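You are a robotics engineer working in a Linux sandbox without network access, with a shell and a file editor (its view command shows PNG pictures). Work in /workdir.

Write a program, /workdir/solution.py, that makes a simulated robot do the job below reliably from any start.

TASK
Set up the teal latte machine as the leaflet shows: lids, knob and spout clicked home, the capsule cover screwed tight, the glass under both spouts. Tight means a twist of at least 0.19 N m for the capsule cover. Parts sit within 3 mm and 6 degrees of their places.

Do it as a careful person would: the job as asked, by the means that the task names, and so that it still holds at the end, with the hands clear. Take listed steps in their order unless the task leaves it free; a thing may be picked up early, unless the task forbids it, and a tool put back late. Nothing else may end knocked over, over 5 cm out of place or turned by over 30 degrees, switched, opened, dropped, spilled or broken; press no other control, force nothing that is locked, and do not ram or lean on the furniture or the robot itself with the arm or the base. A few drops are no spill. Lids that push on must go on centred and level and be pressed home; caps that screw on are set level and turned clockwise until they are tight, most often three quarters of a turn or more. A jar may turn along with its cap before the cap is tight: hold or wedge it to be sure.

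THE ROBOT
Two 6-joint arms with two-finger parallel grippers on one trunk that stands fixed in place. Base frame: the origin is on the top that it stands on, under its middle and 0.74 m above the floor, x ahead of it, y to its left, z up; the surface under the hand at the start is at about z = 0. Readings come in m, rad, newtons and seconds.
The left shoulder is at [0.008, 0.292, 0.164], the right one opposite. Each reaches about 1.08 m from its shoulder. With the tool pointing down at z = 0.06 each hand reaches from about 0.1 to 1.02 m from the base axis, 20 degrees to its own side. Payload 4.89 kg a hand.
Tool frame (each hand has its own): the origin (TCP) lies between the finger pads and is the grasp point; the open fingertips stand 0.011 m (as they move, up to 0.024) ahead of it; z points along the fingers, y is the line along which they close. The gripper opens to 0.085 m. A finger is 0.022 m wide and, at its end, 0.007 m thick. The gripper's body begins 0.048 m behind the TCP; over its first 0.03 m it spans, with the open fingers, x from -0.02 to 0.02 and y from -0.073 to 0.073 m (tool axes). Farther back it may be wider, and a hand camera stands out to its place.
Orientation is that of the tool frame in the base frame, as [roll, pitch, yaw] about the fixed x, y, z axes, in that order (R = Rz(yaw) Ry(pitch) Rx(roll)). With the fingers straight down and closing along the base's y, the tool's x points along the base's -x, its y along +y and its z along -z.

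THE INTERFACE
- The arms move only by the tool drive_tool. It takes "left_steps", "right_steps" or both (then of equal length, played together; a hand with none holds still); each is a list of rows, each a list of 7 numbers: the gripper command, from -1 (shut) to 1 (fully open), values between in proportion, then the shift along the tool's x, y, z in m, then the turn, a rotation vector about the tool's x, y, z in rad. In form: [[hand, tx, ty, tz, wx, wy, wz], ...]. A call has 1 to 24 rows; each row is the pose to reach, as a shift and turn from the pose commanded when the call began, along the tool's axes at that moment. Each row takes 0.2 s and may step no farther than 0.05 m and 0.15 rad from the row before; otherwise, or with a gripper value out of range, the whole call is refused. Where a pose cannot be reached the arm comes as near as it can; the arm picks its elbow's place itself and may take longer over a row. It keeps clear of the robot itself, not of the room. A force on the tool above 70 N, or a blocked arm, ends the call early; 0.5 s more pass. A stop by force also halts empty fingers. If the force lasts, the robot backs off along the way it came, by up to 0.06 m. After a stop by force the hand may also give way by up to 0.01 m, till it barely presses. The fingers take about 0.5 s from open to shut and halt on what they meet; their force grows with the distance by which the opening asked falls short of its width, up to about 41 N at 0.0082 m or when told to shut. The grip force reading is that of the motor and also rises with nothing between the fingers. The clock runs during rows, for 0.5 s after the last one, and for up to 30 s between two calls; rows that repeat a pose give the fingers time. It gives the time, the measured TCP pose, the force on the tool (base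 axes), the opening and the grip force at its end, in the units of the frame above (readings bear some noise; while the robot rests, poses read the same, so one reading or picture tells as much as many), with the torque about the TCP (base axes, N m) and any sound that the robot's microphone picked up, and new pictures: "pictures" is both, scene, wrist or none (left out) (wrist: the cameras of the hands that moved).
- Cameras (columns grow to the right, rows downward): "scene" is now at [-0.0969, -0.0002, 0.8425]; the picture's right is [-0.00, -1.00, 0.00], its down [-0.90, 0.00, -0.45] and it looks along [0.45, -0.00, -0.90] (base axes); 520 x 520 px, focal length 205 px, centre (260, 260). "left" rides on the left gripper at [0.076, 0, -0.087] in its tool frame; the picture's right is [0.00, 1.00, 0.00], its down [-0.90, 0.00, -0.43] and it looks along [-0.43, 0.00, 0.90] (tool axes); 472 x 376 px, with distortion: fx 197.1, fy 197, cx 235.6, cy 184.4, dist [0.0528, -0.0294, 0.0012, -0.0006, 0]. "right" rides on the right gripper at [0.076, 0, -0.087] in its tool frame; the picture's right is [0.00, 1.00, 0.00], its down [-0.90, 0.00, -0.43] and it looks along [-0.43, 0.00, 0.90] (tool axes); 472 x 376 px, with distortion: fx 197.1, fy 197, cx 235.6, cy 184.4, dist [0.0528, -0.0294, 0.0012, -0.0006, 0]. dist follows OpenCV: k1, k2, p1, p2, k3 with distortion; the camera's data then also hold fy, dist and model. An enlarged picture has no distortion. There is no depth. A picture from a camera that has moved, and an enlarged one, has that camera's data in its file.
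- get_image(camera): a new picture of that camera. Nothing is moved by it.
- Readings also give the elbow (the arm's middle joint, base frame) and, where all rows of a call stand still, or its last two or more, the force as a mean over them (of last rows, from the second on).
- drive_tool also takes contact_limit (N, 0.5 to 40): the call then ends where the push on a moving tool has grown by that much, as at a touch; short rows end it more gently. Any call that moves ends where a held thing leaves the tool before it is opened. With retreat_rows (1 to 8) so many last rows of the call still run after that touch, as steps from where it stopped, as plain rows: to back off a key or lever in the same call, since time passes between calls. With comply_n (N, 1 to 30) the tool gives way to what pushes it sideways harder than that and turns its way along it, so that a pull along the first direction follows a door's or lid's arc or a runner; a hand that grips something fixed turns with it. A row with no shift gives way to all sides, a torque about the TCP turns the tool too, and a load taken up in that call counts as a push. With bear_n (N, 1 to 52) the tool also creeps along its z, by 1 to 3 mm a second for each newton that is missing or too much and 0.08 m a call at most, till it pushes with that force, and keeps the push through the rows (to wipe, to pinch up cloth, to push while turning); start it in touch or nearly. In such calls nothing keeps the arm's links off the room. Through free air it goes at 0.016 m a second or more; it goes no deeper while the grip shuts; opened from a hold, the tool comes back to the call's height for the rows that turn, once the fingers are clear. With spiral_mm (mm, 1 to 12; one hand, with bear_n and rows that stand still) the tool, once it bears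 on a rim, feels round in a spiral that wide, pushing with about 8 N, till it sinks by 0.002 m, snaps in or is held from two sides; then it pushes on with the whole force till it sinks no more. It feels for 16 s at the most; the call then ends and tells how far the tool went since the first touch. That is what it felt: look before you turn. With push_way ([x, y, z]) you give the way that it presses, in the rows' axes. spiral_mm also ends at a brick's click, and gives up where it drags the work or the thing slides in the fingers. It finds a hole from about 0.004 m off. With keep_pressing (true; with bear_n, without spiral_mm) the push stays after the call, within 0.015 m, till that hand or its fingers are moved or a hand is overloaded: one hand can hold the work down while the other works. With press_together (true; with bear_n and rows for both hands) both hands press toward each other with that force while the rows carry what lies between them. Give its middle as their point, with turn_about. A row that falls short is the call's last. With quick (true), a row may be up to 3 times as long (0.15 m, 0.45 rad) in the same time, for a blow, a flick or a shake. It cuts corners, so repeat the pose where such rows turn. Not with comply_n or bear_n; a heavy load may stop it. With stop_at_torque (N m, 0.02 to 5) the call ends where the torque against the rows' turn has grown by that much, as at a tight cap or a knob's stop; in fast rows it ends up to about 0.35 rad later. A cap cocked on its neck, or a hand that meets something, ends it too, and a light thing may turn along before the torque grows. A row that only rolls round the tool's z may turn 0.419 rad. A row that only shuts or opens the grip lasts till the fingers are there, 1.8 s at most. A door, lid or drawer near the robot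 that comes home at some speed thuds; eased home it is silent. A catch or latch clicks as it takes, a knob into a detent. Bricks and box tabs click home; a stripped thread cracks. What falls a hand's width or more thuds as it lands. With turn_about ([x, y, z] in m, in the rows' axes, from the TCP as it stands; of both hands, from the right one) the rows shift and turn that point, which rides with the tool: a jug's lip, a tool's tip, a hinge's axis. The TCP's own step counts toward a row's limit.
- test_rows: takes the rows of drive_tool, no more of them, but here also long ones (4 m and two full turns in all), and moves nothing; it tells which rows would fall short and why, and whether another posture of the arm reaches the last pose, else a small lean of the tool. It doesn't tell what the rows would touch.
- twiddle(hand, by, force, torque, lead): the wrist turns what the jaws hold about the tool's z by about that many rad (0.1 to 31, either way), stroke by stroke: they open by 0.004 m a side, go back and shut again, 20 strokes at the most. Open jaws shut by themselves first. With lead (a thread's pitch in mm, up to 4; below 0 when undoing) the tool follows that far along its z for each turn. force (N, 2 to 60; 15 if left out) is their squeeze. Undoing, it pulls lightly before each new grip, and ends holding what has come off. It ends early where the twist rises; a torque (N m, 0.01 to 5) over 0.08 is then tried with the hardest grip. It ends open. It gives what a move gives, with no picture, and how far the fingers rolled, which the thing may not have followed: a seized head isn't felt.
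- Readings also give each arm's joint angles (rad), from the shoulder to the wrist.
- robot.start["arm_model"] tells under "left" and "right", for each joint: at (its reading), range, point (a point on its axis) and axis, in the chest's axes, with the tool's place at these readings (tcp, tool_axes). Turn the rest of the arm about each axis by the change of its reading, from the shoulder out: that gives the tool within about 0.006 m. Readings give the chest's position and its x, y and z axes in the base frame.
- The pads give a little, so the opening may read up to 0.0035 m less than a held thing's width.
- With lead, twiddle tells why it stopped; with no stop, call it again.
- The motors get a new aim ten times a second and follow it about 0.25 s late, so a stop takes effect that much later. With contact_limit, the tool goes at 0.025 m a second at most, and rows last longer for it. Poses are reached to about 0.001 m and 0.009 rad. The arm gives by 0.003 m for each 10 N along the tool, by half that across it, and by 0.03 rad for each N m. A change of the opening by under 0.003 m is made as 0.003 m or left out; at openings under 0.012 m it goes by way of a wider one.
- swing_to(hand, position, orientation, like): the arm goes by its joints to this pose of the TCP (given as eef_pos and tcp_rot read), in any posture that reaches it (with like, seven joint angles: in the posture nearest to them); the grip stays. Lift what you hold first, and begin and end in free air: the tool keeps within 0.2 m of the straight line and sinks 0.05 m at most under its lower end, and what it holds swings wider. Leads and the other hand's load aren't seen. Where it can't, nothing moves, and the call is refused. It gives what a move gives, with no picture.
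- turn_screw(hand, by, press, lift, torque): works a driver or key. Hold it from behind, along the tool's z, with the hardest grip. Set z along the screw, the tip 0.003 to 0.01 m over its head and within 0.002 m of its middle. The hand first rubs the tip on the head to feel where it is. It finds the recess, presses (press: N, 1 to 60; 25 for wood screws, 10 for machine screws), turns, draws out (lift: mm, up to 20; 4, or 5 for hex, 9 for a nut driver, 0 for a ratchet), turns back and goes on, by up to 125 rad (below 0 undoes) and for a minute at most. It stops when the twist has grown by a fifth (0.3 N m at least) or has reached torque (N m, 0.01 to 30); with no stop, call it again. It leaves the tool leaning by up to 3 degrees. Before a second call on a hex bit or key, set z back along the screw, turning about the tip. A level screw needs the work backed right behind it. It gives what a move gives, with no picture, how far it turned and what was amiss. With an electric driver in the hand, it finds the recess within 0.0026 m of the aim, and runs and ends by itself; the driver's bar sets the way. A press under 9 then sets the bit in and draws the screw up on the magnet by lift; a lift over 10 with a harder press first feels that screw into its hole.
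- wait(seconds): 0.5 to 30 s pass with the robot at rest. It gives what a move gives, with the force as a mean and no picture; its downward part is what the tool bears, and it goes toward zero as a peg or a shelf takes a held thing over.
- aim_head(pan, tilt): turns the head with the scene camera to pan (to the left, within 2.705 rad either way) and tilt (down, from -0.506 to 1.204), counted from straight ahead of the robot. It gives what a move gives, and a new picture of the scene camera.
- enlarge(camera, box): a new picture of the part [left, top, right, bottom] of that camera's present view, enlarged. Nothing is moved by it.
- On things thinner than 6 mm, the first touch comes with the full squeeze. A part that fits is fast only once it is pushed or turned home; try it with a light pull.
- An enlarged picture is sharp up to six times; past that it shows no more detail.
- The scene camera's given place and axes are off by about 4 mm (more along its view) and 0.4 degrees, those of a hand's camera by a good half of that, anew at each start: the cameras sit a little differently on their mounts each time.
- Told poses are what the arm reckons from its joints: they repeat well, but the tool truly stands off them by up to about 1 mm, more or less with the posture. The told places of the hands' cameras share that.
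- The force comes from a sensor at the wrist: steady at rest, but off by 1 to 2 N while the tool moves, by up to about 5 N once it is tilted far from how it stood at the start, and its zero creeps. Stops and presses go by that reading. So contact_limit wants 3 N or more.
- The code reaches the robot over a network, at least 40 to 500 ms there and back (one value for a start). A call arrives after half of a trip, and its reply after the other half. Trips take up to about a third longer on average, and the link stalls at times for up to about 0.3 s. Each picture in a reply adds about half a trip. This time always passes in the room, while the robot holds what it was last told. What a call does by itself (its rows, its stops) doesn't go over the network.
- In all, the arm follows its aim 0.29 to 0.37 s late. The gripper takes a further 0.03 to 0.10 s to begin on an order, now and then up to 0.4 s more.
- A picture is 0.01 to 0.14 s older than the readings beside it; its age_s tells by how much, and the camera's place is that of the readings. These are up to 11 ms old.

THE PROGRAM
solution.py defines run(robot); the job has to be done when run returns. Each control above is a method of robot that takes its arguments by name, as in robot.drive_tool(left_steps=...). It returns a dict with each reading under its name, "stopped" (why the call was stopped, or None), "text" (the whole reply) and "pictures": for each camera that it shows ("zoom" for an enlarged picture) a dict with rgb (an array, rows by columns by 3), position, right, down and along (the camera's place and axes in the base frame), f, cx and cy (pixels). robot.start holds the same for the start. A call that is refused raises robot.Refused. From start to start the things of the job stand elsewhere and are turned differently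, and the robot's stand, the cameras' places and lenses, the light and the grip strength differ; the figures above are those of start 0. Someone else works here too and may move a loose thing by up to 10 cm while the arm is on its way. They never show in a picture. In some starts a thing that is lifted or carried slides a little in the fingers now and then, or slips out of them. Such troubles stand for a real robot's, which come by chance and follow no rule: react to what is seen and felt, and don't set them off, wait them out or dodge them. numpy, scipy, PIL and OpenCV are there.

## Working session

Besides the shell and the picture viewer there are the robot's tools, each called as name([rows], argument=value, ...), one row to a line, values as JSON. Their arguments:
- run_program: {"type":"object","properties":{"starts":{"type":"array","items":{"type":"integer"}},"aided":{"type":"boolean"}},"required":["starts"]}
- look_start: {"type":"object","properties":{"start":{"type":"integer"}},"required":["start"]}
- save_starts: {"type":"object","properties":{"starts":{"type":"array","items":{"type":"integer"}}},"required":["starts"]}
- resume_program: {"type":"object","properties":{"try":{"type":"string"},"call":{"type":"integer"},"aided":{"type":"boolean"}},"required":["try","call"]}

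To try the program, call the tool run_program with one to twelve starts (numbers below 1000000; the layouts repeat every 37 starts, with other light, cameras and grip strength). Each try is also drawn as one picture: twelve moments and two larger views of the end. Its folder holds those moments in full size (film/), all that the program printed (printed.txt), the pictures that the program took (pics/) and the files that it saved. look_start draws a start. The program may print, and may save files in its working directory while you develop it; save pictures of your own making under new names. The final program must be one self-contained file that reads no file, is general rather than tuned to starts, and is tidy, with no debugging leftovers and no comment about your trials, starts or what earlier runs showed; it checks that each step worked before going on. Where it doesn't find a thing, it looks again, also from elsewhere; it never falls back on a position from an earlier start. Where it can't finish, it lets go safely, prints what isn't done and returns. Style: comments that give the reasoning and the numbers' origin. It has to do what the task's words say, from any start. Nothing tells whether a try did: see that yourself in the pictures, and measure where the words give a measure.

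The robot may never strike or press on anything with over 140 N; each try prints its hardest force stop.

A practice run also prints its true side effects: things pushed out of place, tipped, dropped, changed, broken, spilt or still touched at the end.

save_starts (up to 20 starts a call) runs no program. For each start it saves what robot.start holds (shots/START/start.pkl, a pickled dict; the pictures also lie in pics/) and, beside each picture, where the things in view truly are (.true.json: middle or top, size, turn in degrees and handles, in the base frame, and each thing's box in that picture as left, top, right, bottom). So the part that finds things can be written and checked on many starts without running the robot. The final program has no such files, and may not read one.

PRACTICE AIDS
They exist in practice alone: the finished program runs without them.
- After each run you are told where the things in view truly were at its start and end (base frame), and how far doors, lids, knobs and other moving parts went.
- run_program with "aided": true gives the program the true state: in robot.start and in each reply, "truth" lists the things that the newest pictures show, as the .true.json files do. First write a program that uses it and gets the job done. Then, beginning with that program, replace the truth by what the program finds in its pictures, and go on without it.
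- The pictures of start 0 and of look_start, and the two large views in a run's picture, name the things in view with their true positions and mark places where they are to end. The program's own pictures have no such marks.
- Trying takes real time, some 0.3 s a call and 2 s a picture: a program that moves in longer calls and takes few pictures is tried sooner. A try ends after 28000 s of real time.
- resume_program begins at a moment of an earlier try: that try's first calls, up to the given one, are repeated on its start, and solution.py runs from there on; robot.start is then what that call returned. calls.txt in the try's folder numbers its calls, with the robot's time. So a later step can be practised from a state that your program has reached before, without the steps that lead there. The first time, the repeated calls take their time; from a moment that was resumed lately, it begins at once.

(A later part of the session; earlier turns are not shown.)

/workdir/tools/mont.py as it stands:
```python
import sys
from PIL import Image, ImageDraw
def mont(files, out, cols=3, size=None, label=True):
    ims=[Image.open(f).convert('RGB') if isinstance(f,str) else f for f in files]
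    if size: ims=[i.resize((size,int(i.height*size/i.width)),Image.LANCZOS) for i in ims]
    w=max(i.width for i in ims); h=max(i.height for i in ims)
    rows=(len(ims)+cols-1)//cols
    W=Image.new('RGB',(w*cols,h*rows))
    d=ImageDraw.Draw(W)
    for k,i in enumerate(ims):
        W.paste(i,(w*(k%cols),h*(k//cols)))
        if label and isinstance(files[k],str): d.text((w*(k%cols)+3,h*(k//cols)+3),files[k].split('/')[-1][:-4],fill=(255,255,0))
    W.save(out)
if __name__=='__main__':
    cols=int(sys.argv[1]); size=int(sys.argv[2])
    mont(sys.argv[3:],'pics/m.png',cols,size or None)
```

View /workdir/pics/m.png

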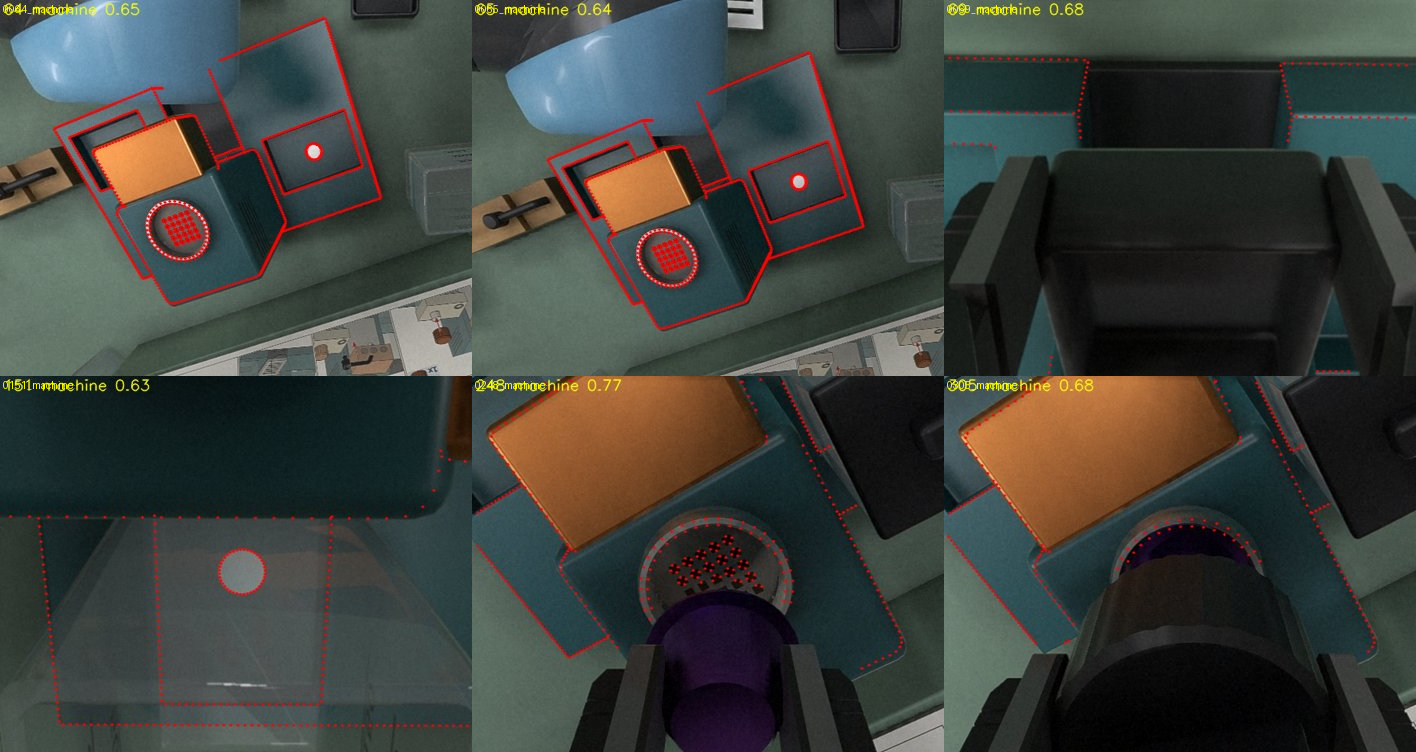

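```bash
cd /workdir && python3 tools/mont.py 2 640 runs/021_start17/fits/{0343,1000,1145,1464}_machine.jpg; sed -n 56,76p runs/021_start17/trace.txt | cut -c1-150
```

```text
>>> TRUTH MOVED teal latte machine [0.385, 0.031, 0.092] -> [0.355, 0.028, 0.092] tilt 0
    #50 measure drip tray met 0.71 moved [-1.38  0.09  0.13] [ 0.05 -0.02 -0.23] vs truth [-0.7   1.01 -0.04] 0.0
    #53 measure drip tray met 0.75 moved [-0.08  0.15  0.54] [-0.03 -0.01  0.06] vs truth [-0.77  1.15  0.37] 0.1
    #56 measure_load drip tray met 0.71 moved [ 0.21 -0.07  0.52] [-0.11 -0.05 -0.1 ] vs truth [-0.74  0.94  0.75] 0.1
    #57 review left machine met 0.34 moved 4.6 DOUBT
#57 t=155 == lose machine 
    #58 review left tank lid met 0.70 moved 2.0 
    #59 review left water tank met 0.86 moved 0.8 
    #60 review scene drip grid met 0.74 moved 1.2 
    #61 review scene froth knob met 0.67 moved 0.3 
    #62 review left drying block met 0.83 moved 2.1 
    #63 review left glass met 0.88 moved 2.0 
    #64 identify machine -> 0.65 machine [356.4  27.9   0. ] lean 0 vs truth [ 1.4 -0.1  0. ] -0.1
    #65 identify machine -> 0.64 machine [356.34  27.95   0.  ] lean 0 vs truth [ 1.34 -0.05  0.  ] -0.1
#65 t=155 == hand_on drip tray [right cost 6.6 tilt 12 w 56] 
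#65 t=155 == put drip tray [right cost 4.2 tilt 12 w 56]
    #68 measure_load drip tray met 0.62 moved [-2.19  0.56 -1.48] [ 3.61 -0.23  0.07] vs truth [-3.06  0.4   4.56] 0.0
    #69 whole met 0.66 x [ 0.52 -0.58 -0.27 -0.02  0.02 -0.86]
    #69 measure_seat machine met 0.68 moved [ 0.02 -0.15 -0.03] [-0.02 -0.   -0.12] vs truth [ 0.78 -0.71 -0.3 ] -1.1
    #75 t=189 drive_tool right p=[250.8  28.1  35. ] F=[-1.3 -1.3  0.8] M=[ 0.2  -0.18  0.03] w=56.0 ff=39.9 stopped in row 20 (right hand): TOUCH
    drip tray: load - goal [0.08 0.52 1.56] F=[-1.3 -1.3  0.8]
```

View /workdir/pics/m.png

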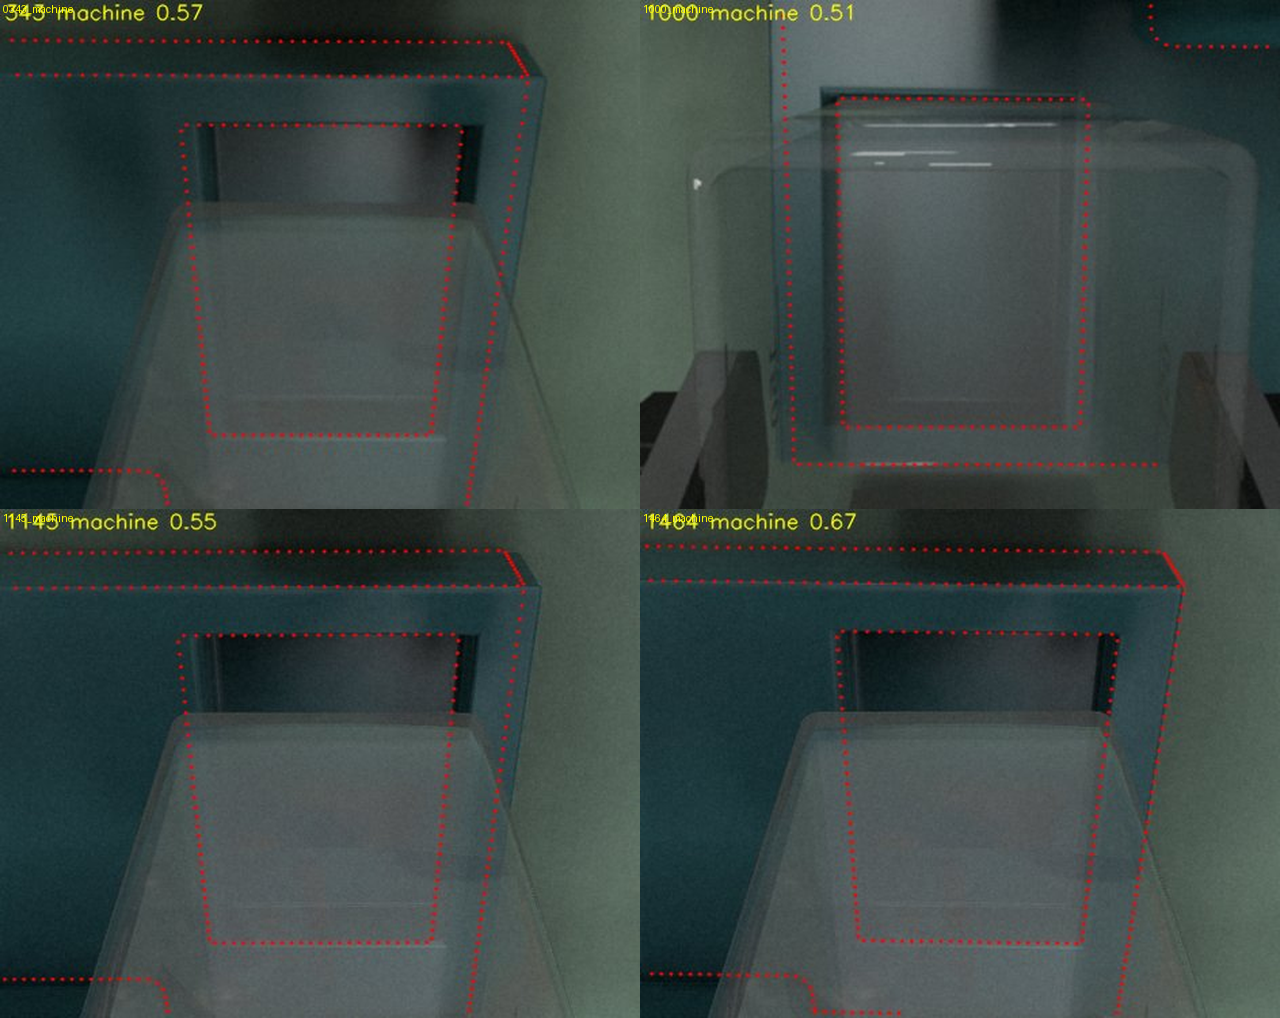

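```bash
cd /workdir && wc -l src/* && cat src/a_geom.py src/b_shape.py
```

```text
    89 src/a_geom.py
   162 src/b_shape.py
   291 src/c_kit.py
   255 src/d_view.py
   218 src/e_find.py
   231 src/f_arm.py
   261 src/g_cell.py
   285 src/h_plan.py
   195 src/i_look.py
   365 src/j_job.py
  2352 total
import copy
import functools
import itertools
import math
import re
from collections import Counter, namedtuple
from dataclasses import dataclass

import cv2
import numpy as np
from scipy.spatial.transform import Rotation

MM = 1e-3
DEG = math.pi / 180
UP = np.array([0., 0., 1.])
# Turns a shift in mm and a rotation vector in degrees into m and rad.
MM_DEG = np.repeat([MM, DEG], 3)


# ------------------------------------------------------------------ poses
# A pose is a 4 x 4 matrix; lengths are in m, angles in rad.

def shift(x=0., y=0., z=0.):
    T = np.eye(4)
    T[:3, 3] = x, y, z
    return T


def turn(x=0., y=0., z=0.):
    """The pose that turns by this rotation vector."""
    T = np.eye(4)
    T[:3, :3] = cv2.Rodrigues(np.array([x, y, z], float))[0]
    return T


def nudge(v):
    """Shift v[:3] and rotation vector v[3:] as one pose."""
    return shift(*v[:3]) @ turn(*v[3:6])


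def standing(x, y, yaw, z=0.):
    return shift(x, y, z) @ turn(z=yaw)


def inv(T):
    U = np.eye(4)
    U[:3, :3] = T[:3, :3].T
    U[:3, 3] = -T[:3, :3].T @ T[:3, 3]
    return U


def apply(T, points):
    return np.asarray(points, float) @ T[:3, :3].T + T[:3, 3]


def raised(T, height):
    return shift(z=height) @ T


def between(A, B, share):
    """The pose this far along the straight way from A to B."""
    step = inv(A) @ B
    return A @ shift(*step[:3, 3] * share) @ turn(*rotvec(step) * share)


def rotvec(T):
    return Rotation.from_matrix(T[:3, :3]).as_rotvec()


def yaw_of(T):
    return math.atan2(T[1, 0], T[0, 0])


def lean_of(T):
    """Angle between a pose's z and the vertical."""
    return math.acos(min(1., max(-1., T[2, 2])))


def wrap(angle, period=2 * math.pi):
    return (angle + period / 2) % period - period / 2


def norm(v):
    return float(np.linalg.norm(v))


def unit(v):
    return v / np.maximum(np.linalg.norm(v, axis=-1, keepdims=True), 1e-12)


# ----------------------------------------------------------------- shapes

def rounded(a, b, r, facets):
    """Corners, anticlockwise, of a rectangle of half sizes a, b with corner radius r."""
    r = max(r, 1e-4)
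    steps = np.linspace(0, 1, facets + 1) if facets else np.array([.5])
    out = []
    for quarter, (sx, sy) in enumerate(((1, 1), (-1, 1), (-1, -1), (1, -1))):
        t = (quarter + steps) * math.pi / 2
        out.append(np.c_[sx * (a - r) + r * np.cos(t), sy * (b - r) + r * np.sin(t)])
    return np.vstack(out)


class Shape:
    """The edges of a thing as a camera sees them, the convex solids that hide edges, and the
    rounded blocks that the arms keep clear of.

    Sizes are given in mm. Each edge sample has a point, a tangent and the normals of
    the two faces that meet there. A crease shows if either face is turned to the
    camera; any other edge only where it is the outline. 'tone' tells, where it is
    known, whether the left of the tangent (seen from above) is the lighter side. Last come
    the sample's weight and the length of the straight stretch that it lies on.
    """
    SPACING = 2.5

    def __init__(self, clear=False):
        self.clear = clear
        self.samples = np.zeros((0, 16))
        self.solids, self.blocks = [], []

    def _edges(self, starts, ends, normals_a, normals_b, crease, at, tone=0):
        rows = []
        for p, q, a, b, sharp in zip(starts, ends, normals_a, normals_b, crease):
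            length = norm(q - p)
            if length < .2:
                continue
            count = max(1, round(length / self.SPACING))
            turned = at[:3, :3] @ np.c_[(q - p) / length, a, b]
            for k in range(count):
                point = apply(at, (p + (q - p) * (k + .5) / count) * MM)
                rows.append([*point, *turned.T.ravel(), sharp, tone, min(1., length / self.SPACING), length * MM])
        if rows:
            self.samples = np.vstack([self.samples, rows])

    def body(self, a, b, r, levels, at=(0, 0), frame=None, edges='creases', hides=True):
        """A convex body: a rounded rectangle, drawn in by an inset at each level (z, inset).

        edges is 'creases', 'outline' (for a body whose corners are rounded off) or None.
        """
        at = (np.eye(4) if frame is None else frame) @ shift(at[0] * MM, at[1] * MM)
        low, high = levels[0][0], levels[-1][0]
        self.blocks.append((at @ shift(z=(low + high) / 2 * MM), np.array([a, b, (high - low) / 2, r]) * MM))
        facets = 10 if r == a == b else 3 if r else 0
        rings = [np.c_[rounded(a - d, b - d, r - d, facets), np.full(4 * facets + 4, z)]
                 for z, d in levels]
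        if r == a == b:
            rings = [np.delete(ring, np.s_[facets::facets + 1], 0) for ring in rings]
        side = unit(np.roll(rings[0], -1, 0) - rings[0])
        up = np.tile(UP, (len(side), 1))
        faces = [-up] + [unit(np.cross(side, hi - lo)) for lo, hi in zip(rings, rings[1:])] + [up]
        planes = np.vstack([np.c_[n, -(n * ring).sum(1) * MM] for n, ring in zip(faces[1:-1], rings)]
                           + [[0, 0, -1, low * MM], [0, 0, 1, -high * MM]])
        if hides and not self.clear:
            middle, size = self.blocks[-1]
            self.solids.append((planes @ inv(at), middle[:3, 3], norm(size[:3])))
        if not edges:
            return self
        limit = math.cos(50 * DEG) if edges == 'creases' else -1
        for ring, below, above in zip(rings, faces, faces[1:]):
            self._edges(ring, np.roll(ring, -1, 0), below, above, (below * above).sum(1) < limit, at)
        for lo, hi, face in zip(rings, rings[1:], faces[1:]):
            before = np.roll(face, 1, 0)
            self._edges(lo, hi, before, face, (before * face).sum(1) < limit, at)
        return self

    def box(self, a, b, z0, z1, at=(0, 0), **more):
        return self.body(a, b, 0, [(z0, 0), (z1, 0)], at, **more)

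    def drum(self, r, levels, at=(0, 0), **more):
        return self.body(r, r, r, levels, at, **more)

    def hollow(self, a, b, floor, top, wall):
        """Give a body that hides nothing by itself a floor and four walls that do. a, b: half its inner sizes."""
        blocks = list(self.blocks)
        self.box(a, b, 0, floor, edges=None)
        for side in (-1, 1):
            self.box(wall / 2, b + wall / 2, floor, top, (side * (a + wall / 2), 0), edges=None)
            self.box(a, wall / 2, floor, top, (0, side * (b + wall / 2)), edges=None)
        self.blocks = blocks
        return self

    def mark(self, a, b, r, z, at=(0, 0), tone=0, face=1):
        """A closed line on a face that looks up (or, with face -1, down).

        Its tone is +1 if it is lighter inside, -1 if darker.
        """
        ring = rounded(a, b, r, 10 if r == a == b else 3 if r else 0)[::face]
        return self.line(np.vstack([ring, ring[:1]]) + at, z, tone, face)

    def ring(self, r, z, at=(0, 0), tone=0, face=1):
        return self.mark(r, r, r, z, at, tone, face)

    def line(self, corners, z, tone=0, face=1):
        points = np.c_[corners, np.full(len(corners), z)].astype(float)
        normals = np.tile(face * UP, (len(points) - 1, 1))
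        self._edges(points[:-1], points[1:], normals, normals, np.ones(len(normals)), np.eye(4), tone)
        return self

    def shown(self, eye):
        """Which samples show from this point of the shape's own frame."""
        s = self.samples
        sight = eye - s[:, :3]
        a, b = (s[:, 6:9] * sight).sum(1) > 0, (s[:, 9:12] * sight).sum(1) > 0
        mask = np.where(s[:, 12] > 0, a | b | self.clear, a != b)
        mask[mask] = ~self.hides(s[mask, :3], eye, -.3 * MM)
        return mask

    def hides(self, points, eye, grow):
        """Which points lie behind the solids, when these are grown by so much."""
        hidden = np.zeros(len(points), bool)
        rays = unit(points - eye)
        for planes, middle, radius in self.solids:
            offset = middle - eye
            near = ~hidden & (offset @ offset - (rays @ offset) ** 2 < (radius + 2 * MM) ** 2)
            if not near.any():
                continue
            start = points[near] @ planes[:, :3].T + (planes[:, 3] - grow)
            end = planes[:, :3] @ eye + planes[:, 3] - grow
            with np.errstate(divide='ignore', invalid='ignore'):
                t = start / (start - end)
            enter = np.where(start > 0, np.where(end < 0, t, 2.), 0.).max(1)
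            leave = np.where((end > 0) & (start <= 0), t, 1.).min(1)
            hidden[near] = enter < leave
        return hidden

    def rod(self, r, start, end, **more):
        """A round rod between two points."""
        way = np.subtract(end, start, dtype=float)
        axis = unit(np.cross(UP, way)) * math.acos(way[2] / norm(way))
        frame = shift(*np.multiply(start, MM)) @ turn(*axis)
        return self.drum(r, [(0, 0), (norm(way), 0)], frame=frame, **more)

    def heights(self, pose):
        """The lowest and the highest z of the blocks, with the shape at this pose."""
        ends = []
        for frame, size in self.blocks:
            up = pose[2] @ frame
            half = np.abs(up[:3]) @ (size[:3] - (size[3], size[3], 0)) + size[3] * norm(up[:2])
            ends += [up[3] - half, up[3] + half]
        return min(ends), max(ends)

    def hull(self):
        """At most 80 points, spread evenly over the edges."""
        points = self.samples[:, :3]
        chosen, gaps = [], np.full(len(points), np.inf)
        while len(chosen) < 80 and gaps.max() > 3 * MM:
            chosen.append(points[gaps.argmax()])
            gaps = np.minimum(gaps, np.linalg.norm(points - chosen[-1], axis=1))
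        return np.array(chosen)
```

```bash
cd /workdir && cat src/c_kit.py
```

```text
# ------------------------------------------------------------- the gripper
# Sizes in mm and tool axes, measured in pictures that one hand took of the other.

def fingertip(width):
    """How far the fingertips stand ahead of the TCP: they swing on links of 57 mm."""
    return .0245 - .0572 + math.sqrt(.0572 ** 2 - (width / 2 - .005) ** 2)


def finger_joints(width):
    """Half the opening, the fingertip's z, and the (y, z) of the joints of a finger's links."""
    half, tip = width / 2 / MM, fingertip(width) / MM
    knuckle = np.array([57, -64]) + np.array([7, -25]) * width / .085
    return half, tip, np.array([(13, -80), (half + 8, tip - 43), (half + 26, tip - 51), knuckle, (35, -90)])


@functools.lru_cache
def hand_shape(width):
    """What the hand hides from the cameras."""
    half, tip, joints = finger_joints(width)
    shape = Shape().body(18, 34, 12, [(-100, 0), (-50, 4)], edges=None).drum(38, [(-200, 0), (-100, 0)], edges=None)
    for side in (-1, 1):
        shape.box(10.5, 3.3, tip - 38, tip - 1, (0, side * (half + 4)), edges=None)
        shape.box(8, 3, tip - 40, tip - 6, (0, side * (half + 10)), edges=None)
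        for (a, b), depth in zip(zip(joints, joints[1:]), (18, 13, 13, 13)):
            y, z = b - a
            frame = shift(0, side * a[0] * MM, a[1] * MM) @ turn(x=math.atan2(-side * y, z))
            shape.box(depth, 6, -3, math.hypot(y, z) + 3, frame=frame, edges=None)
    return shape


@functools.lru_cache
def hand_balls(width):
    """Balls (x, y, z, radius in m) that fill the hand: those of the fingers, and the rest."""
    half, tip, joints = finger_joints(width)
    fingers = [(x, half + 3.5, tip - z, 3.5) for x in (-7.5, 0, 7.5) for z in (3.5, 11, 21, 33)]
    fingers += [(x, half + 8, tip - z, 5) for x in (-3, 3) for z in (11, 21, 33)]
    body = [(x, *(a + (b - a) * share), 8) for (a, b), depth in zip(zip(joints, joints[1:]), (12, 7, 7, 7))
            for x in (-depth, depth) for share in (.5, 1)]
    body += [(0, 9, -64, 17), (0, 25, -84, 19)]
    fingers, body = (np.vstack([side, np.multiply(side, (1, -1, 1, 1))]) for side in (fingers, body))
    body = np.vstack([body, [(0, 0, -z, 40) for z in (115, 140, 170, 200)],
                      [(-42, 0, -95, 18), (-42, 0, -112, 18), (82, 0, -99, 21), (54, 0, -108, 12)]])
    return fingers * MM, body * MM


@dataclass(eq=False)
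class Grip:
    """The tool's pose in a part's frame, the part's width there, the tilt in degrees, and how little it is liked."""
    tool: np.ndarray
    width: float
    tilt: float
    cost: float


def tool_at(point, yaw, tilt, width):
    """The tool with its fingertips' middle at this point.

    With yaw and tilt 0 the fingers point down and close along y, with the camera towards -x;
    a tilt leans the hand towards its camera's side.
    """
    return shift(*point) @ turn(z=yaw) @ turn(y=math.pi - tilt) @ shift(z=-fingertip(width))


def grips(width, low, yaws=(0,), tilts=(0, 15, -15, 30, -30, 45, -45), ahead=(0,), best_tilt=0, cost=0):
    """Ways to hold a part where it is this wide, with no fingertip lower than 'low' (mm).

    Yaws and tilts are in degrees; 'ahead' moves the fingertips along the pads' width.
    """
    out = []
    for yaw, tilt, step in itertools.product(yaws, tilts, ahead):
        # The lower corner of a tilted pad, which is 22 mm wide, sets the height.
        point = apply(turn(z=yaw * DEG), [step * MM, 0, (low + 11 * abs(math.sin(tilt * DEG))) * MM])
        out.append(Grip(tool_at(point, yaw * DEG, tilt * DEG, width * MM), width * MM, abs(tilt),
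                        cost + abs(tilt - best_tilt) / 15))
    return out


def slanted(width, height, yaws=(0,), tilts=(45, 60, 90, 120, 135, 180), up=0):
    """Ways to hold a fallen part, with the fingertips at this height of its axis (mm), tilted to either side.

    Going from one slant to the opposite one, the hand turns the part by a quarter. 'up' moves the pads
    along their width, away from the bench. Pads that stand square reach 4 mm past the axis.
    """
    return [Grip(tool_at((0, 0, height * MM), yaw * DEG, tilt * DEG, width * MM)
                 @ shift(up * MM * np.sign(tilt), 0, 4 * MM * (tilt % 90 == 0)),
                 width * MM, abs(tilt), abs(abs(tilt) % 90 - 45) / 30)
            for yaw in yaws for tilt in {*tilts, *np.negative(tilts)} - {-180}]


def endwise(width, middle, past, tilts=(0,)):
    """Ways to hold a fallen part with the fingers closing along its axis, at this point (x, z) and so far past it.

    They serve to take it away from what it has rolled against.
    """
    frame = shift(middle[0] * MM, 0, middle[1] * MM)
    return [Grip(frame @ turn(x=side * 90 * DEG) @ grip.tool, grip.width, 90, grip.cost)
            for side in (1, -1) for grip in grips(width, -past, (0, 180), tilts, cost=2)]


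def by_the_nozzle():
    """Ways to hold the spout that lies on its side: by its nozzle, whose axis is 4 mm over the bench.

    The pads' corners reach 3.5 mm past that axis. They close level, though the spout slopes by 4 degrees.
    Unless the camera is on the side of the spout's top, a finger hides its head.
    """
    nozzle = shift(-.053, 0, .004) @ turn(y=28.3 * DEG)
    return [Grip(nozzle @ grip.tool, grip.width, 90, grip.cost + 4 * (grip.tool[2, 0] < 0)) for tilt in (36, 45, 52, 58)
            for grip in slanted(8, 0, (86, 94, 266, 274), (tilt,), up=11 - 3.5 / math.cos(tilt * DEG))]


# ----------------------------------------------------- the machine's parts
# All sizes (mm) were measured in the hand cameras' pictures. A thing's frame stands under
# its middle; the machine's x runs to its right and its y to its back.

class Thing:
    """period: the turn after which it looks the same (0: round). colours: what it looks like.

    rests: how it stands on the bench, with a span of headings. falls: the same for how it may lie after a fall.
    """

    def __init__(self, name, shape, period=2 * math.pi, colours=()):
        self.name, self.shape, self.period, self.colours = name, shape, period, colours
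        self.height = shape.samples[:, 2].max(initial=0)
        self.radius = np.hypot(*shape.samples[:, :2].T).max(initial=0)
        self.rests, self.falls = [(np.eye(4), (0, period))], []


class Part(Thing):
    """A thing that has a seat on a host.

    depth: how far (mm) it sinks between first entering the seat and being home. catch: the last
    stretch of that, which takes a push or a thread.
    """

    def __init__(self, name, shape, period, colours, grips, host, seat, depth, catch=0, round_=False):
        super().__init__(name, shape, period, colours)
        self.grips, self.host = grips, host
        self.seat, self.depth, self.catch = shift(*np.multiply(seat, MM)), depth * MM, catch * MM
        # The turns that make no difference to a grip or to the seat.
        self.turns = [turn(z=a) for a in np.arange(0, 6.28, 15 * DEG if round_ or not period else period)]
        self.fallen_grips = []

    def may_fall(self, attitudes, fallen_grips):
        """Note how it may come to lie, as (roll, pitch, spin about its own axis) in degrees, and how it is held then."""
        self.fallen_grips = fallen_grips
        for roll, pitch, spin in np.multiply(attitudes, DEG):
            pose = turn(roll, pitch) @ turn(z=spin)
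            points = apply(pose, self.shape.samples[:, :3])
            middle = (points.min(0) + points.max(0)) / 2
            rest = shift(-middle[0], -middle[1], -points[:, 2].min()) @ pose
            self.falls.append((rest, (0, self.period if lean_of(pose) > 179 * DEG else 2 * math.pi)))


def machine_shape():
    shape = Shape()
    for half, middle in ((58.5, -84.5), (55.5, 87.5)):
        shape.box(half, 85, 3, 28, (middle, 0), hides=False)
    shape.box(29, 47, 3, 28, (3, 38), edges=None, hides=False).line([(-26, -9), (32, -9)], 28)
    shape.box(143, 85, 0, 4, edges=None)
    shape.mark(38.7, 28.2, 0, 28, (95, -45)).mark(43.7, 28.2, 0, 28, (-91, 20)).ring(8, 13, (-91, 20), 1)
    shape.body(41.5, 41.5, 5, [(28, 0), (172, 0), (174, .8), (175, 2.5)], (3, 38), edges='outline')
    shape.body(34, 21, 3, [(138, 0), (172, 0), (173.5, .6), (174.5, 2)], (3, -23.5), edges='outline')
    shape.drum(7, [(127, 3), (138, 0)], (3, -35), edges=None)
    shape.drum(22.5, [(175, 0), (183, 0)], (3, 25.2), edges=None, hides=False)
    shape.ring(22.5, 183, (3, 25.2), 1).ring(20.5, 183, (3, 25.2), -1)
    for i, j in itertools.product(range(-2, 3), repeat=2):
        shape.mark(1.3, 1.3, 0, 175, (3 + 4.7 * i, 25.2 + 4.7 * j), -1)
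    return shape


def grid_shape():
    shape = Shape()
    for slot in range(6):
        shape.mark(19.3, 2, 0, 14, (0, (slot - 2.5) * 9.5)).mark(19.3, 2, 0, 0, (0, (slot - 2.5) * 9.5), face=-1)
    # Each slot fits the next one too, so the slots must not outvote the outline.
    shape.samples[:, 14] *= np.where(np.abs(shape.samples[:, 3]) > .5, .2, 1)
    return shape.box(28, 37, 6, 14).box(24.5, 33.5, 0, 5.5, edges='outline')


def vessel_shape(half, height):
    """A clear box with walls of 2.5 mm, whose rim is lighter than its surroundings."""
    shape = Shape(clear=True).body(half, 27, 4, [(0, 0), (height, 0)], edges='outline')
    return shape.mark(half, 27, 4, height, tone=1).mark(half - 2.5, 24.5, 2, height, tone=-1)


def frothing_lid_shape():
    shape = Shape().box(38, 27.5, 6, 30).box(34.3, 23.6, 0, 6, edges='outline')
    for hole in ((-26, -13), (14, 4)):
        shape.ring(8.3, 30, hole, -1).ring(6, 30, hole, 1).ring(4.8, 30, hole, -1)
    return shape


MACHINE = Thing('machine', machine_shape(), colours=('teal',))
TRAY = Part('drip tray',
            Shape().body(28, 37, 4, [(0, 2), (2, 0), (23.3, 0), (24, .7)], edges='outline', hides=False)
            .hollow(25.6, 34.6, 6, 24, 2).mark(26, 35, 2, 24).mark(23.5, 32.5, 0, 6.4, tone=1),
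            math.pi, ('grey',),
            grips(56, 6, (90,), (12, 20, 28, 0), (-30,), 12) + grips(56, 6, (90,), (-24, -32), (30,), -24, 1.5)
            + grips(56, 6, (90,), cost=2) + grips(74, 6, cost=2),
            MACHINE, (3, -45, 8), 20)
GRID = Part('drip grid', grid_shape(), math.pi, ('grey', 'cream'),
            grips(56, 7, (90,), (12, 18, 26, 34), (-24, -14), 18) + grips(56, 7, (90,), (-34, -42), (24, 14), -34, 1.5)
            + grips(56, 7, (90,), (0,), cost=2) + grips(74, 7, cost=2),
            TRAY, (0, 0, 18), 6)
TANK = Part('water tank', vessel_shape(42.5, 140), math.pi, ('clear',),
            grips(54, 108), MACHINE, (-91, 20, 13), 15)
TANK_LID = Part('tank lid',
                Shape().body(43, 27.5, 2, [(6, 1), (7, 0), (11, 0), (12, 1)], edges='outline')
                .body(21.5, 6, 2.5, [(12, 0), (24.5, 0), (26, 1.5)], edges='outline')
                .box(39.3, 23.7, 0, 6, edges='outline'),
                math.pi, ('grey',), grips(12, 13.5) + grips(43, 13.5, (90,), cost=1.5), TANK, (0, 0, 134), 6, catch=2)
CAPSULE = Part('capsule',
               Shape().drum(18.3, [(0, 0), (1, 0)], edges='outline')
               .drum(14.7, [(1, 0), (23, 2.6), (26, 4.2)], edges='outline').ring(10.5, 26),
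               0, ('purple',), grips(26.5, 10), MACHINE, (3, 25.2, 175), 8)
COVER = Part('capsule cover',
             Shape().drum(27.5, [(0, 0), (32, 0), (34, 2.1)], edges='outline').ring(25.4, 34)
             .body(21.2, 5, 2, [(34, 0), (45, 0), (46, 1)], edges='outline'),
             math.pi, ('grey',), grips(55, 12, tilts=(0, 20, -20)), MACHINE, (3, 25.2, 175), 8, catch=3.3,
             round_=True)
CONTAINER = Part('milk container', vessel_shape(37.5, 95), math.pi, ('clear',),
                 grips(54, 63) + grips(75, 63, (90,), cost=2), MACHINE, (95, -45, 13), 15)
FROTHING_LID = Part('frothing lid', frothing_lid_shape(), 2 * math.pi, ('cream',),
                    grips(55, 9, (0, 180)) + grips(76, 9, (90, 270), cost=2), CONTAINER, (0, 0, 89), 6, catch=2)
TUBE = Part('suction tube',
            Shape().drum(4.3, [(0, 0), (111, 0)], edges='outline').drum(8.05, [(111, 0), (125, 0)]).ring(2, 125, tone=-1),
            0, ('grey', 'cream'), grips(16, 112.5), FROTHING_LID, (14, 4, -81), 111)
KNOB = Part('froth knob',
            Shape().drum(14, [(0, 0), (20, 0), (22, 2)], edges='outline').ring(12, 22).ring(9, 0, face=-1),
            0, ('brown',), grips(28, 4), TUBE, (0, 0, 111), 14, catch=2)
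SPOUT = Part('milk spout',
             Shape().drum(4.3, [(0, 0), (12, 0)], edges='outline')
             .drum(7.9, [(12, 0), (28.2, 0), (30, 1.8)], edges='outline').ring(6.1, 30)
             .rod(4, (0, 0, 20.5), (-46, 0, 17), edges='outline').rod(4, (-46, 0, 17), (-53, 0, 4), edges='outline'),
             2 * math.pi, ('grey',), grips(16, 14.5, (0, 180)), FROTHING_LID, (-26, -13, 18), 12, catch=2)
GLASS = Part('glass',
             Shape(clear=True).drum(27.75, [(0, 5.4), (76.3, 0)], edges='outline')
             .ring(27.75, 76.3, tone=1).ring(24.7, 76.3, tone=-1).ring(19.8, 6.5, tone=1),
             0, ('clear',), grips(52.5, 42, (0,), (-70, -60, -52, -45, -38, 45, 55, 0), best_tilt=-60),
             GRID, (0, -1, 14), 0)
# The leaflet's order.
PARTS = [TRAY, GRID, TANK, TANK_LID, CAPSULE, COVER, CONTAINER, FROTHING_LID, TUBE, KNOB, SPOUT, GLASS]

# The attitudes follow from the shapes. The grid and the tank lid don't stay on their edges: let go
# at 75 degrees, they tip over onto their feet.
FLAT_SIDES = [(90, 0, 0), (0, 90, 0), (180, 0, 0)]
TRAY.may_fall(FLAT_SIDES, slanted(56, 12, (90,)) + slanted(74, 12))
GRID.may_fall([(75, 0, 0), (180, 0, 0)], slanted(56, 4.5, (90,), (135,)) + slanted(56, 3, (90,), (120,))
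              + slanted(56, 9, (90,), (180,)) + slanted(74, 9, tilts=(180,)))
TANK.may_fall(FLAT_SIDES, slanted(54, 115, tilts=(45, 90)) + slanted(54, 25, tilts=(135, 180)))
TANK_LID.may_fall([(75, 0, 0), (0, 75, 0), (147, 0, 0)], slanted(55, 9, tilts=(120, 135, 180))
                  + slanted(78.6, -3, (90,), (130,)) + slanted(78.6, 1, (90,), (180,)))
CAPSULE.may_fall([(0, 105.7, 0), (0, 180, 0)],
                 slanted(26.5, 15, tilts=(45, 60, 75)) + slanted(36.6, 9, tilts=(135, 150, 180)))
COVER.may_fall([(0, 90, spin) for spin in (0, 45, 90, 135)] + [(0, 150, 90), (0, 180, 0)],
               slanted(55, 18) + endwise(46, (0, 23), 3))
CONTAINER.may_fall(FLAT_SIDES, slanted(54, 70, tilts=(45, 90)) + slanted(75, 70, (90,), (45, 90))
                   + slanted(54, 25, tilts=(135, 180)))
FROTHING_LID.may_fall(FLAT_SIDES + [(-90, 0, 0), (0, -90, 0)], slanted(55, 18, (0, 180)) + slanted(76, 18, (90, 270)))
TUBE.may_fall([(0, 88.1, 0)], slanted(16, 118.4, tilts=(60,), up=-2) + slanted(16, 117, tilts=(90,))
              + [grip for height in (30, 60, 90) for grip in slanted(8.6, height, tilts=(90,))])
KNOB.may_fall([(0, 90, 0), (0, 180, 0)], slanted(28, 11) + endwise(22, (0, 11), 3))
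# From its head the spout is brought onto its side, by way of a stand with the arm up from which it rolls over.
SPOUT.may_fall([(90, 0, 4.3), (-90, 0, -4.3), (0, 98, 0), (0, 192, 0)],
               by_the_nozzle() + slanted(15.8, 21, tilts=(45, 140, 180)) + endwise(30, (0, 15), 5, (0, 25, -25))
               + endwise(8, (-27, 18.5), 4.5, (0, 25, -25)))
GLASS.may_fall([(0, 86, 0), (0, 180, 0)], slanted(52.5, 50, tilts=(45, 90)) + slanted(48, 24, tilts=(135, 180))
               + endwise(76, (0, 38), 3))

# The tube and the spout are stuck in a wooden block, at these places; the spout sags in its hole.
BLOCK = Thing('drying block', Shape().box(40, 20, 0, 36, (22.5, 0)).box(22.5, 20, 0, 26, (-40, 0)), colours=('brown',))
IN_BLOCK = {TUBE: shift(.0465, 0, .006), SPOUT: shift(-.0023, 0, .024) @ turn(y=-3 * DEG)}
TUBE.rests = SPOUT.rests = []

# The leaflet (A3) leans back by 28 degrees on a riser. Its stand also tells where the
# bench's walls and the pendant lamp are, and from where on the bench belongs to the neighbouring job.
LEAFLET = Thing('leaflet', Shape().box(210, 1, 0, 301, frame=shift(0, -.0925, .1) @ turn(x=-28.3 * DEG))
                .box(220, 103, 0, 100, (0, -3), edges=None), colours=('grey', 'cream'))
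LEAFLET.rests = [(np.eye(4), (-120 * DEG, -60 * DEG))]
ROOM = Thing('room', Shape().box(100, 900, 0, 1500, (-710, 0), edges=None).box(1500, 100, 0, 1500, (0, 195), edges=None)
             .box(300, 60, 0, 75, (740, -200), edges=None).box(300, 120, 0, 380, (880, 0), edges=None)
             .box(200, 400, 0, 200, (990, -300), edges=None)
             .drum(320, [(725, 0), (1400, 0)], (285, -630), edges=None, hides=False))

# In the base frame: the bench's top, and the mast of the scene camera.
BENCH = Thing('bench', Shape().box(2000, 2000, -100, 0, edges=None, hides=False))
MAST = Thing('mast', Shape().drum(58, [(0, 0), (42, 0)], edges=None).box(98, 31, 0, 118, (-15, 0), edges=None)
             .rod(38, (-8, 0, 100), (-100, 0, 500), edges=None)
             .rod(45, (-100, 0, 500), (-130, 0, 900), edges=None, hides=False))
```

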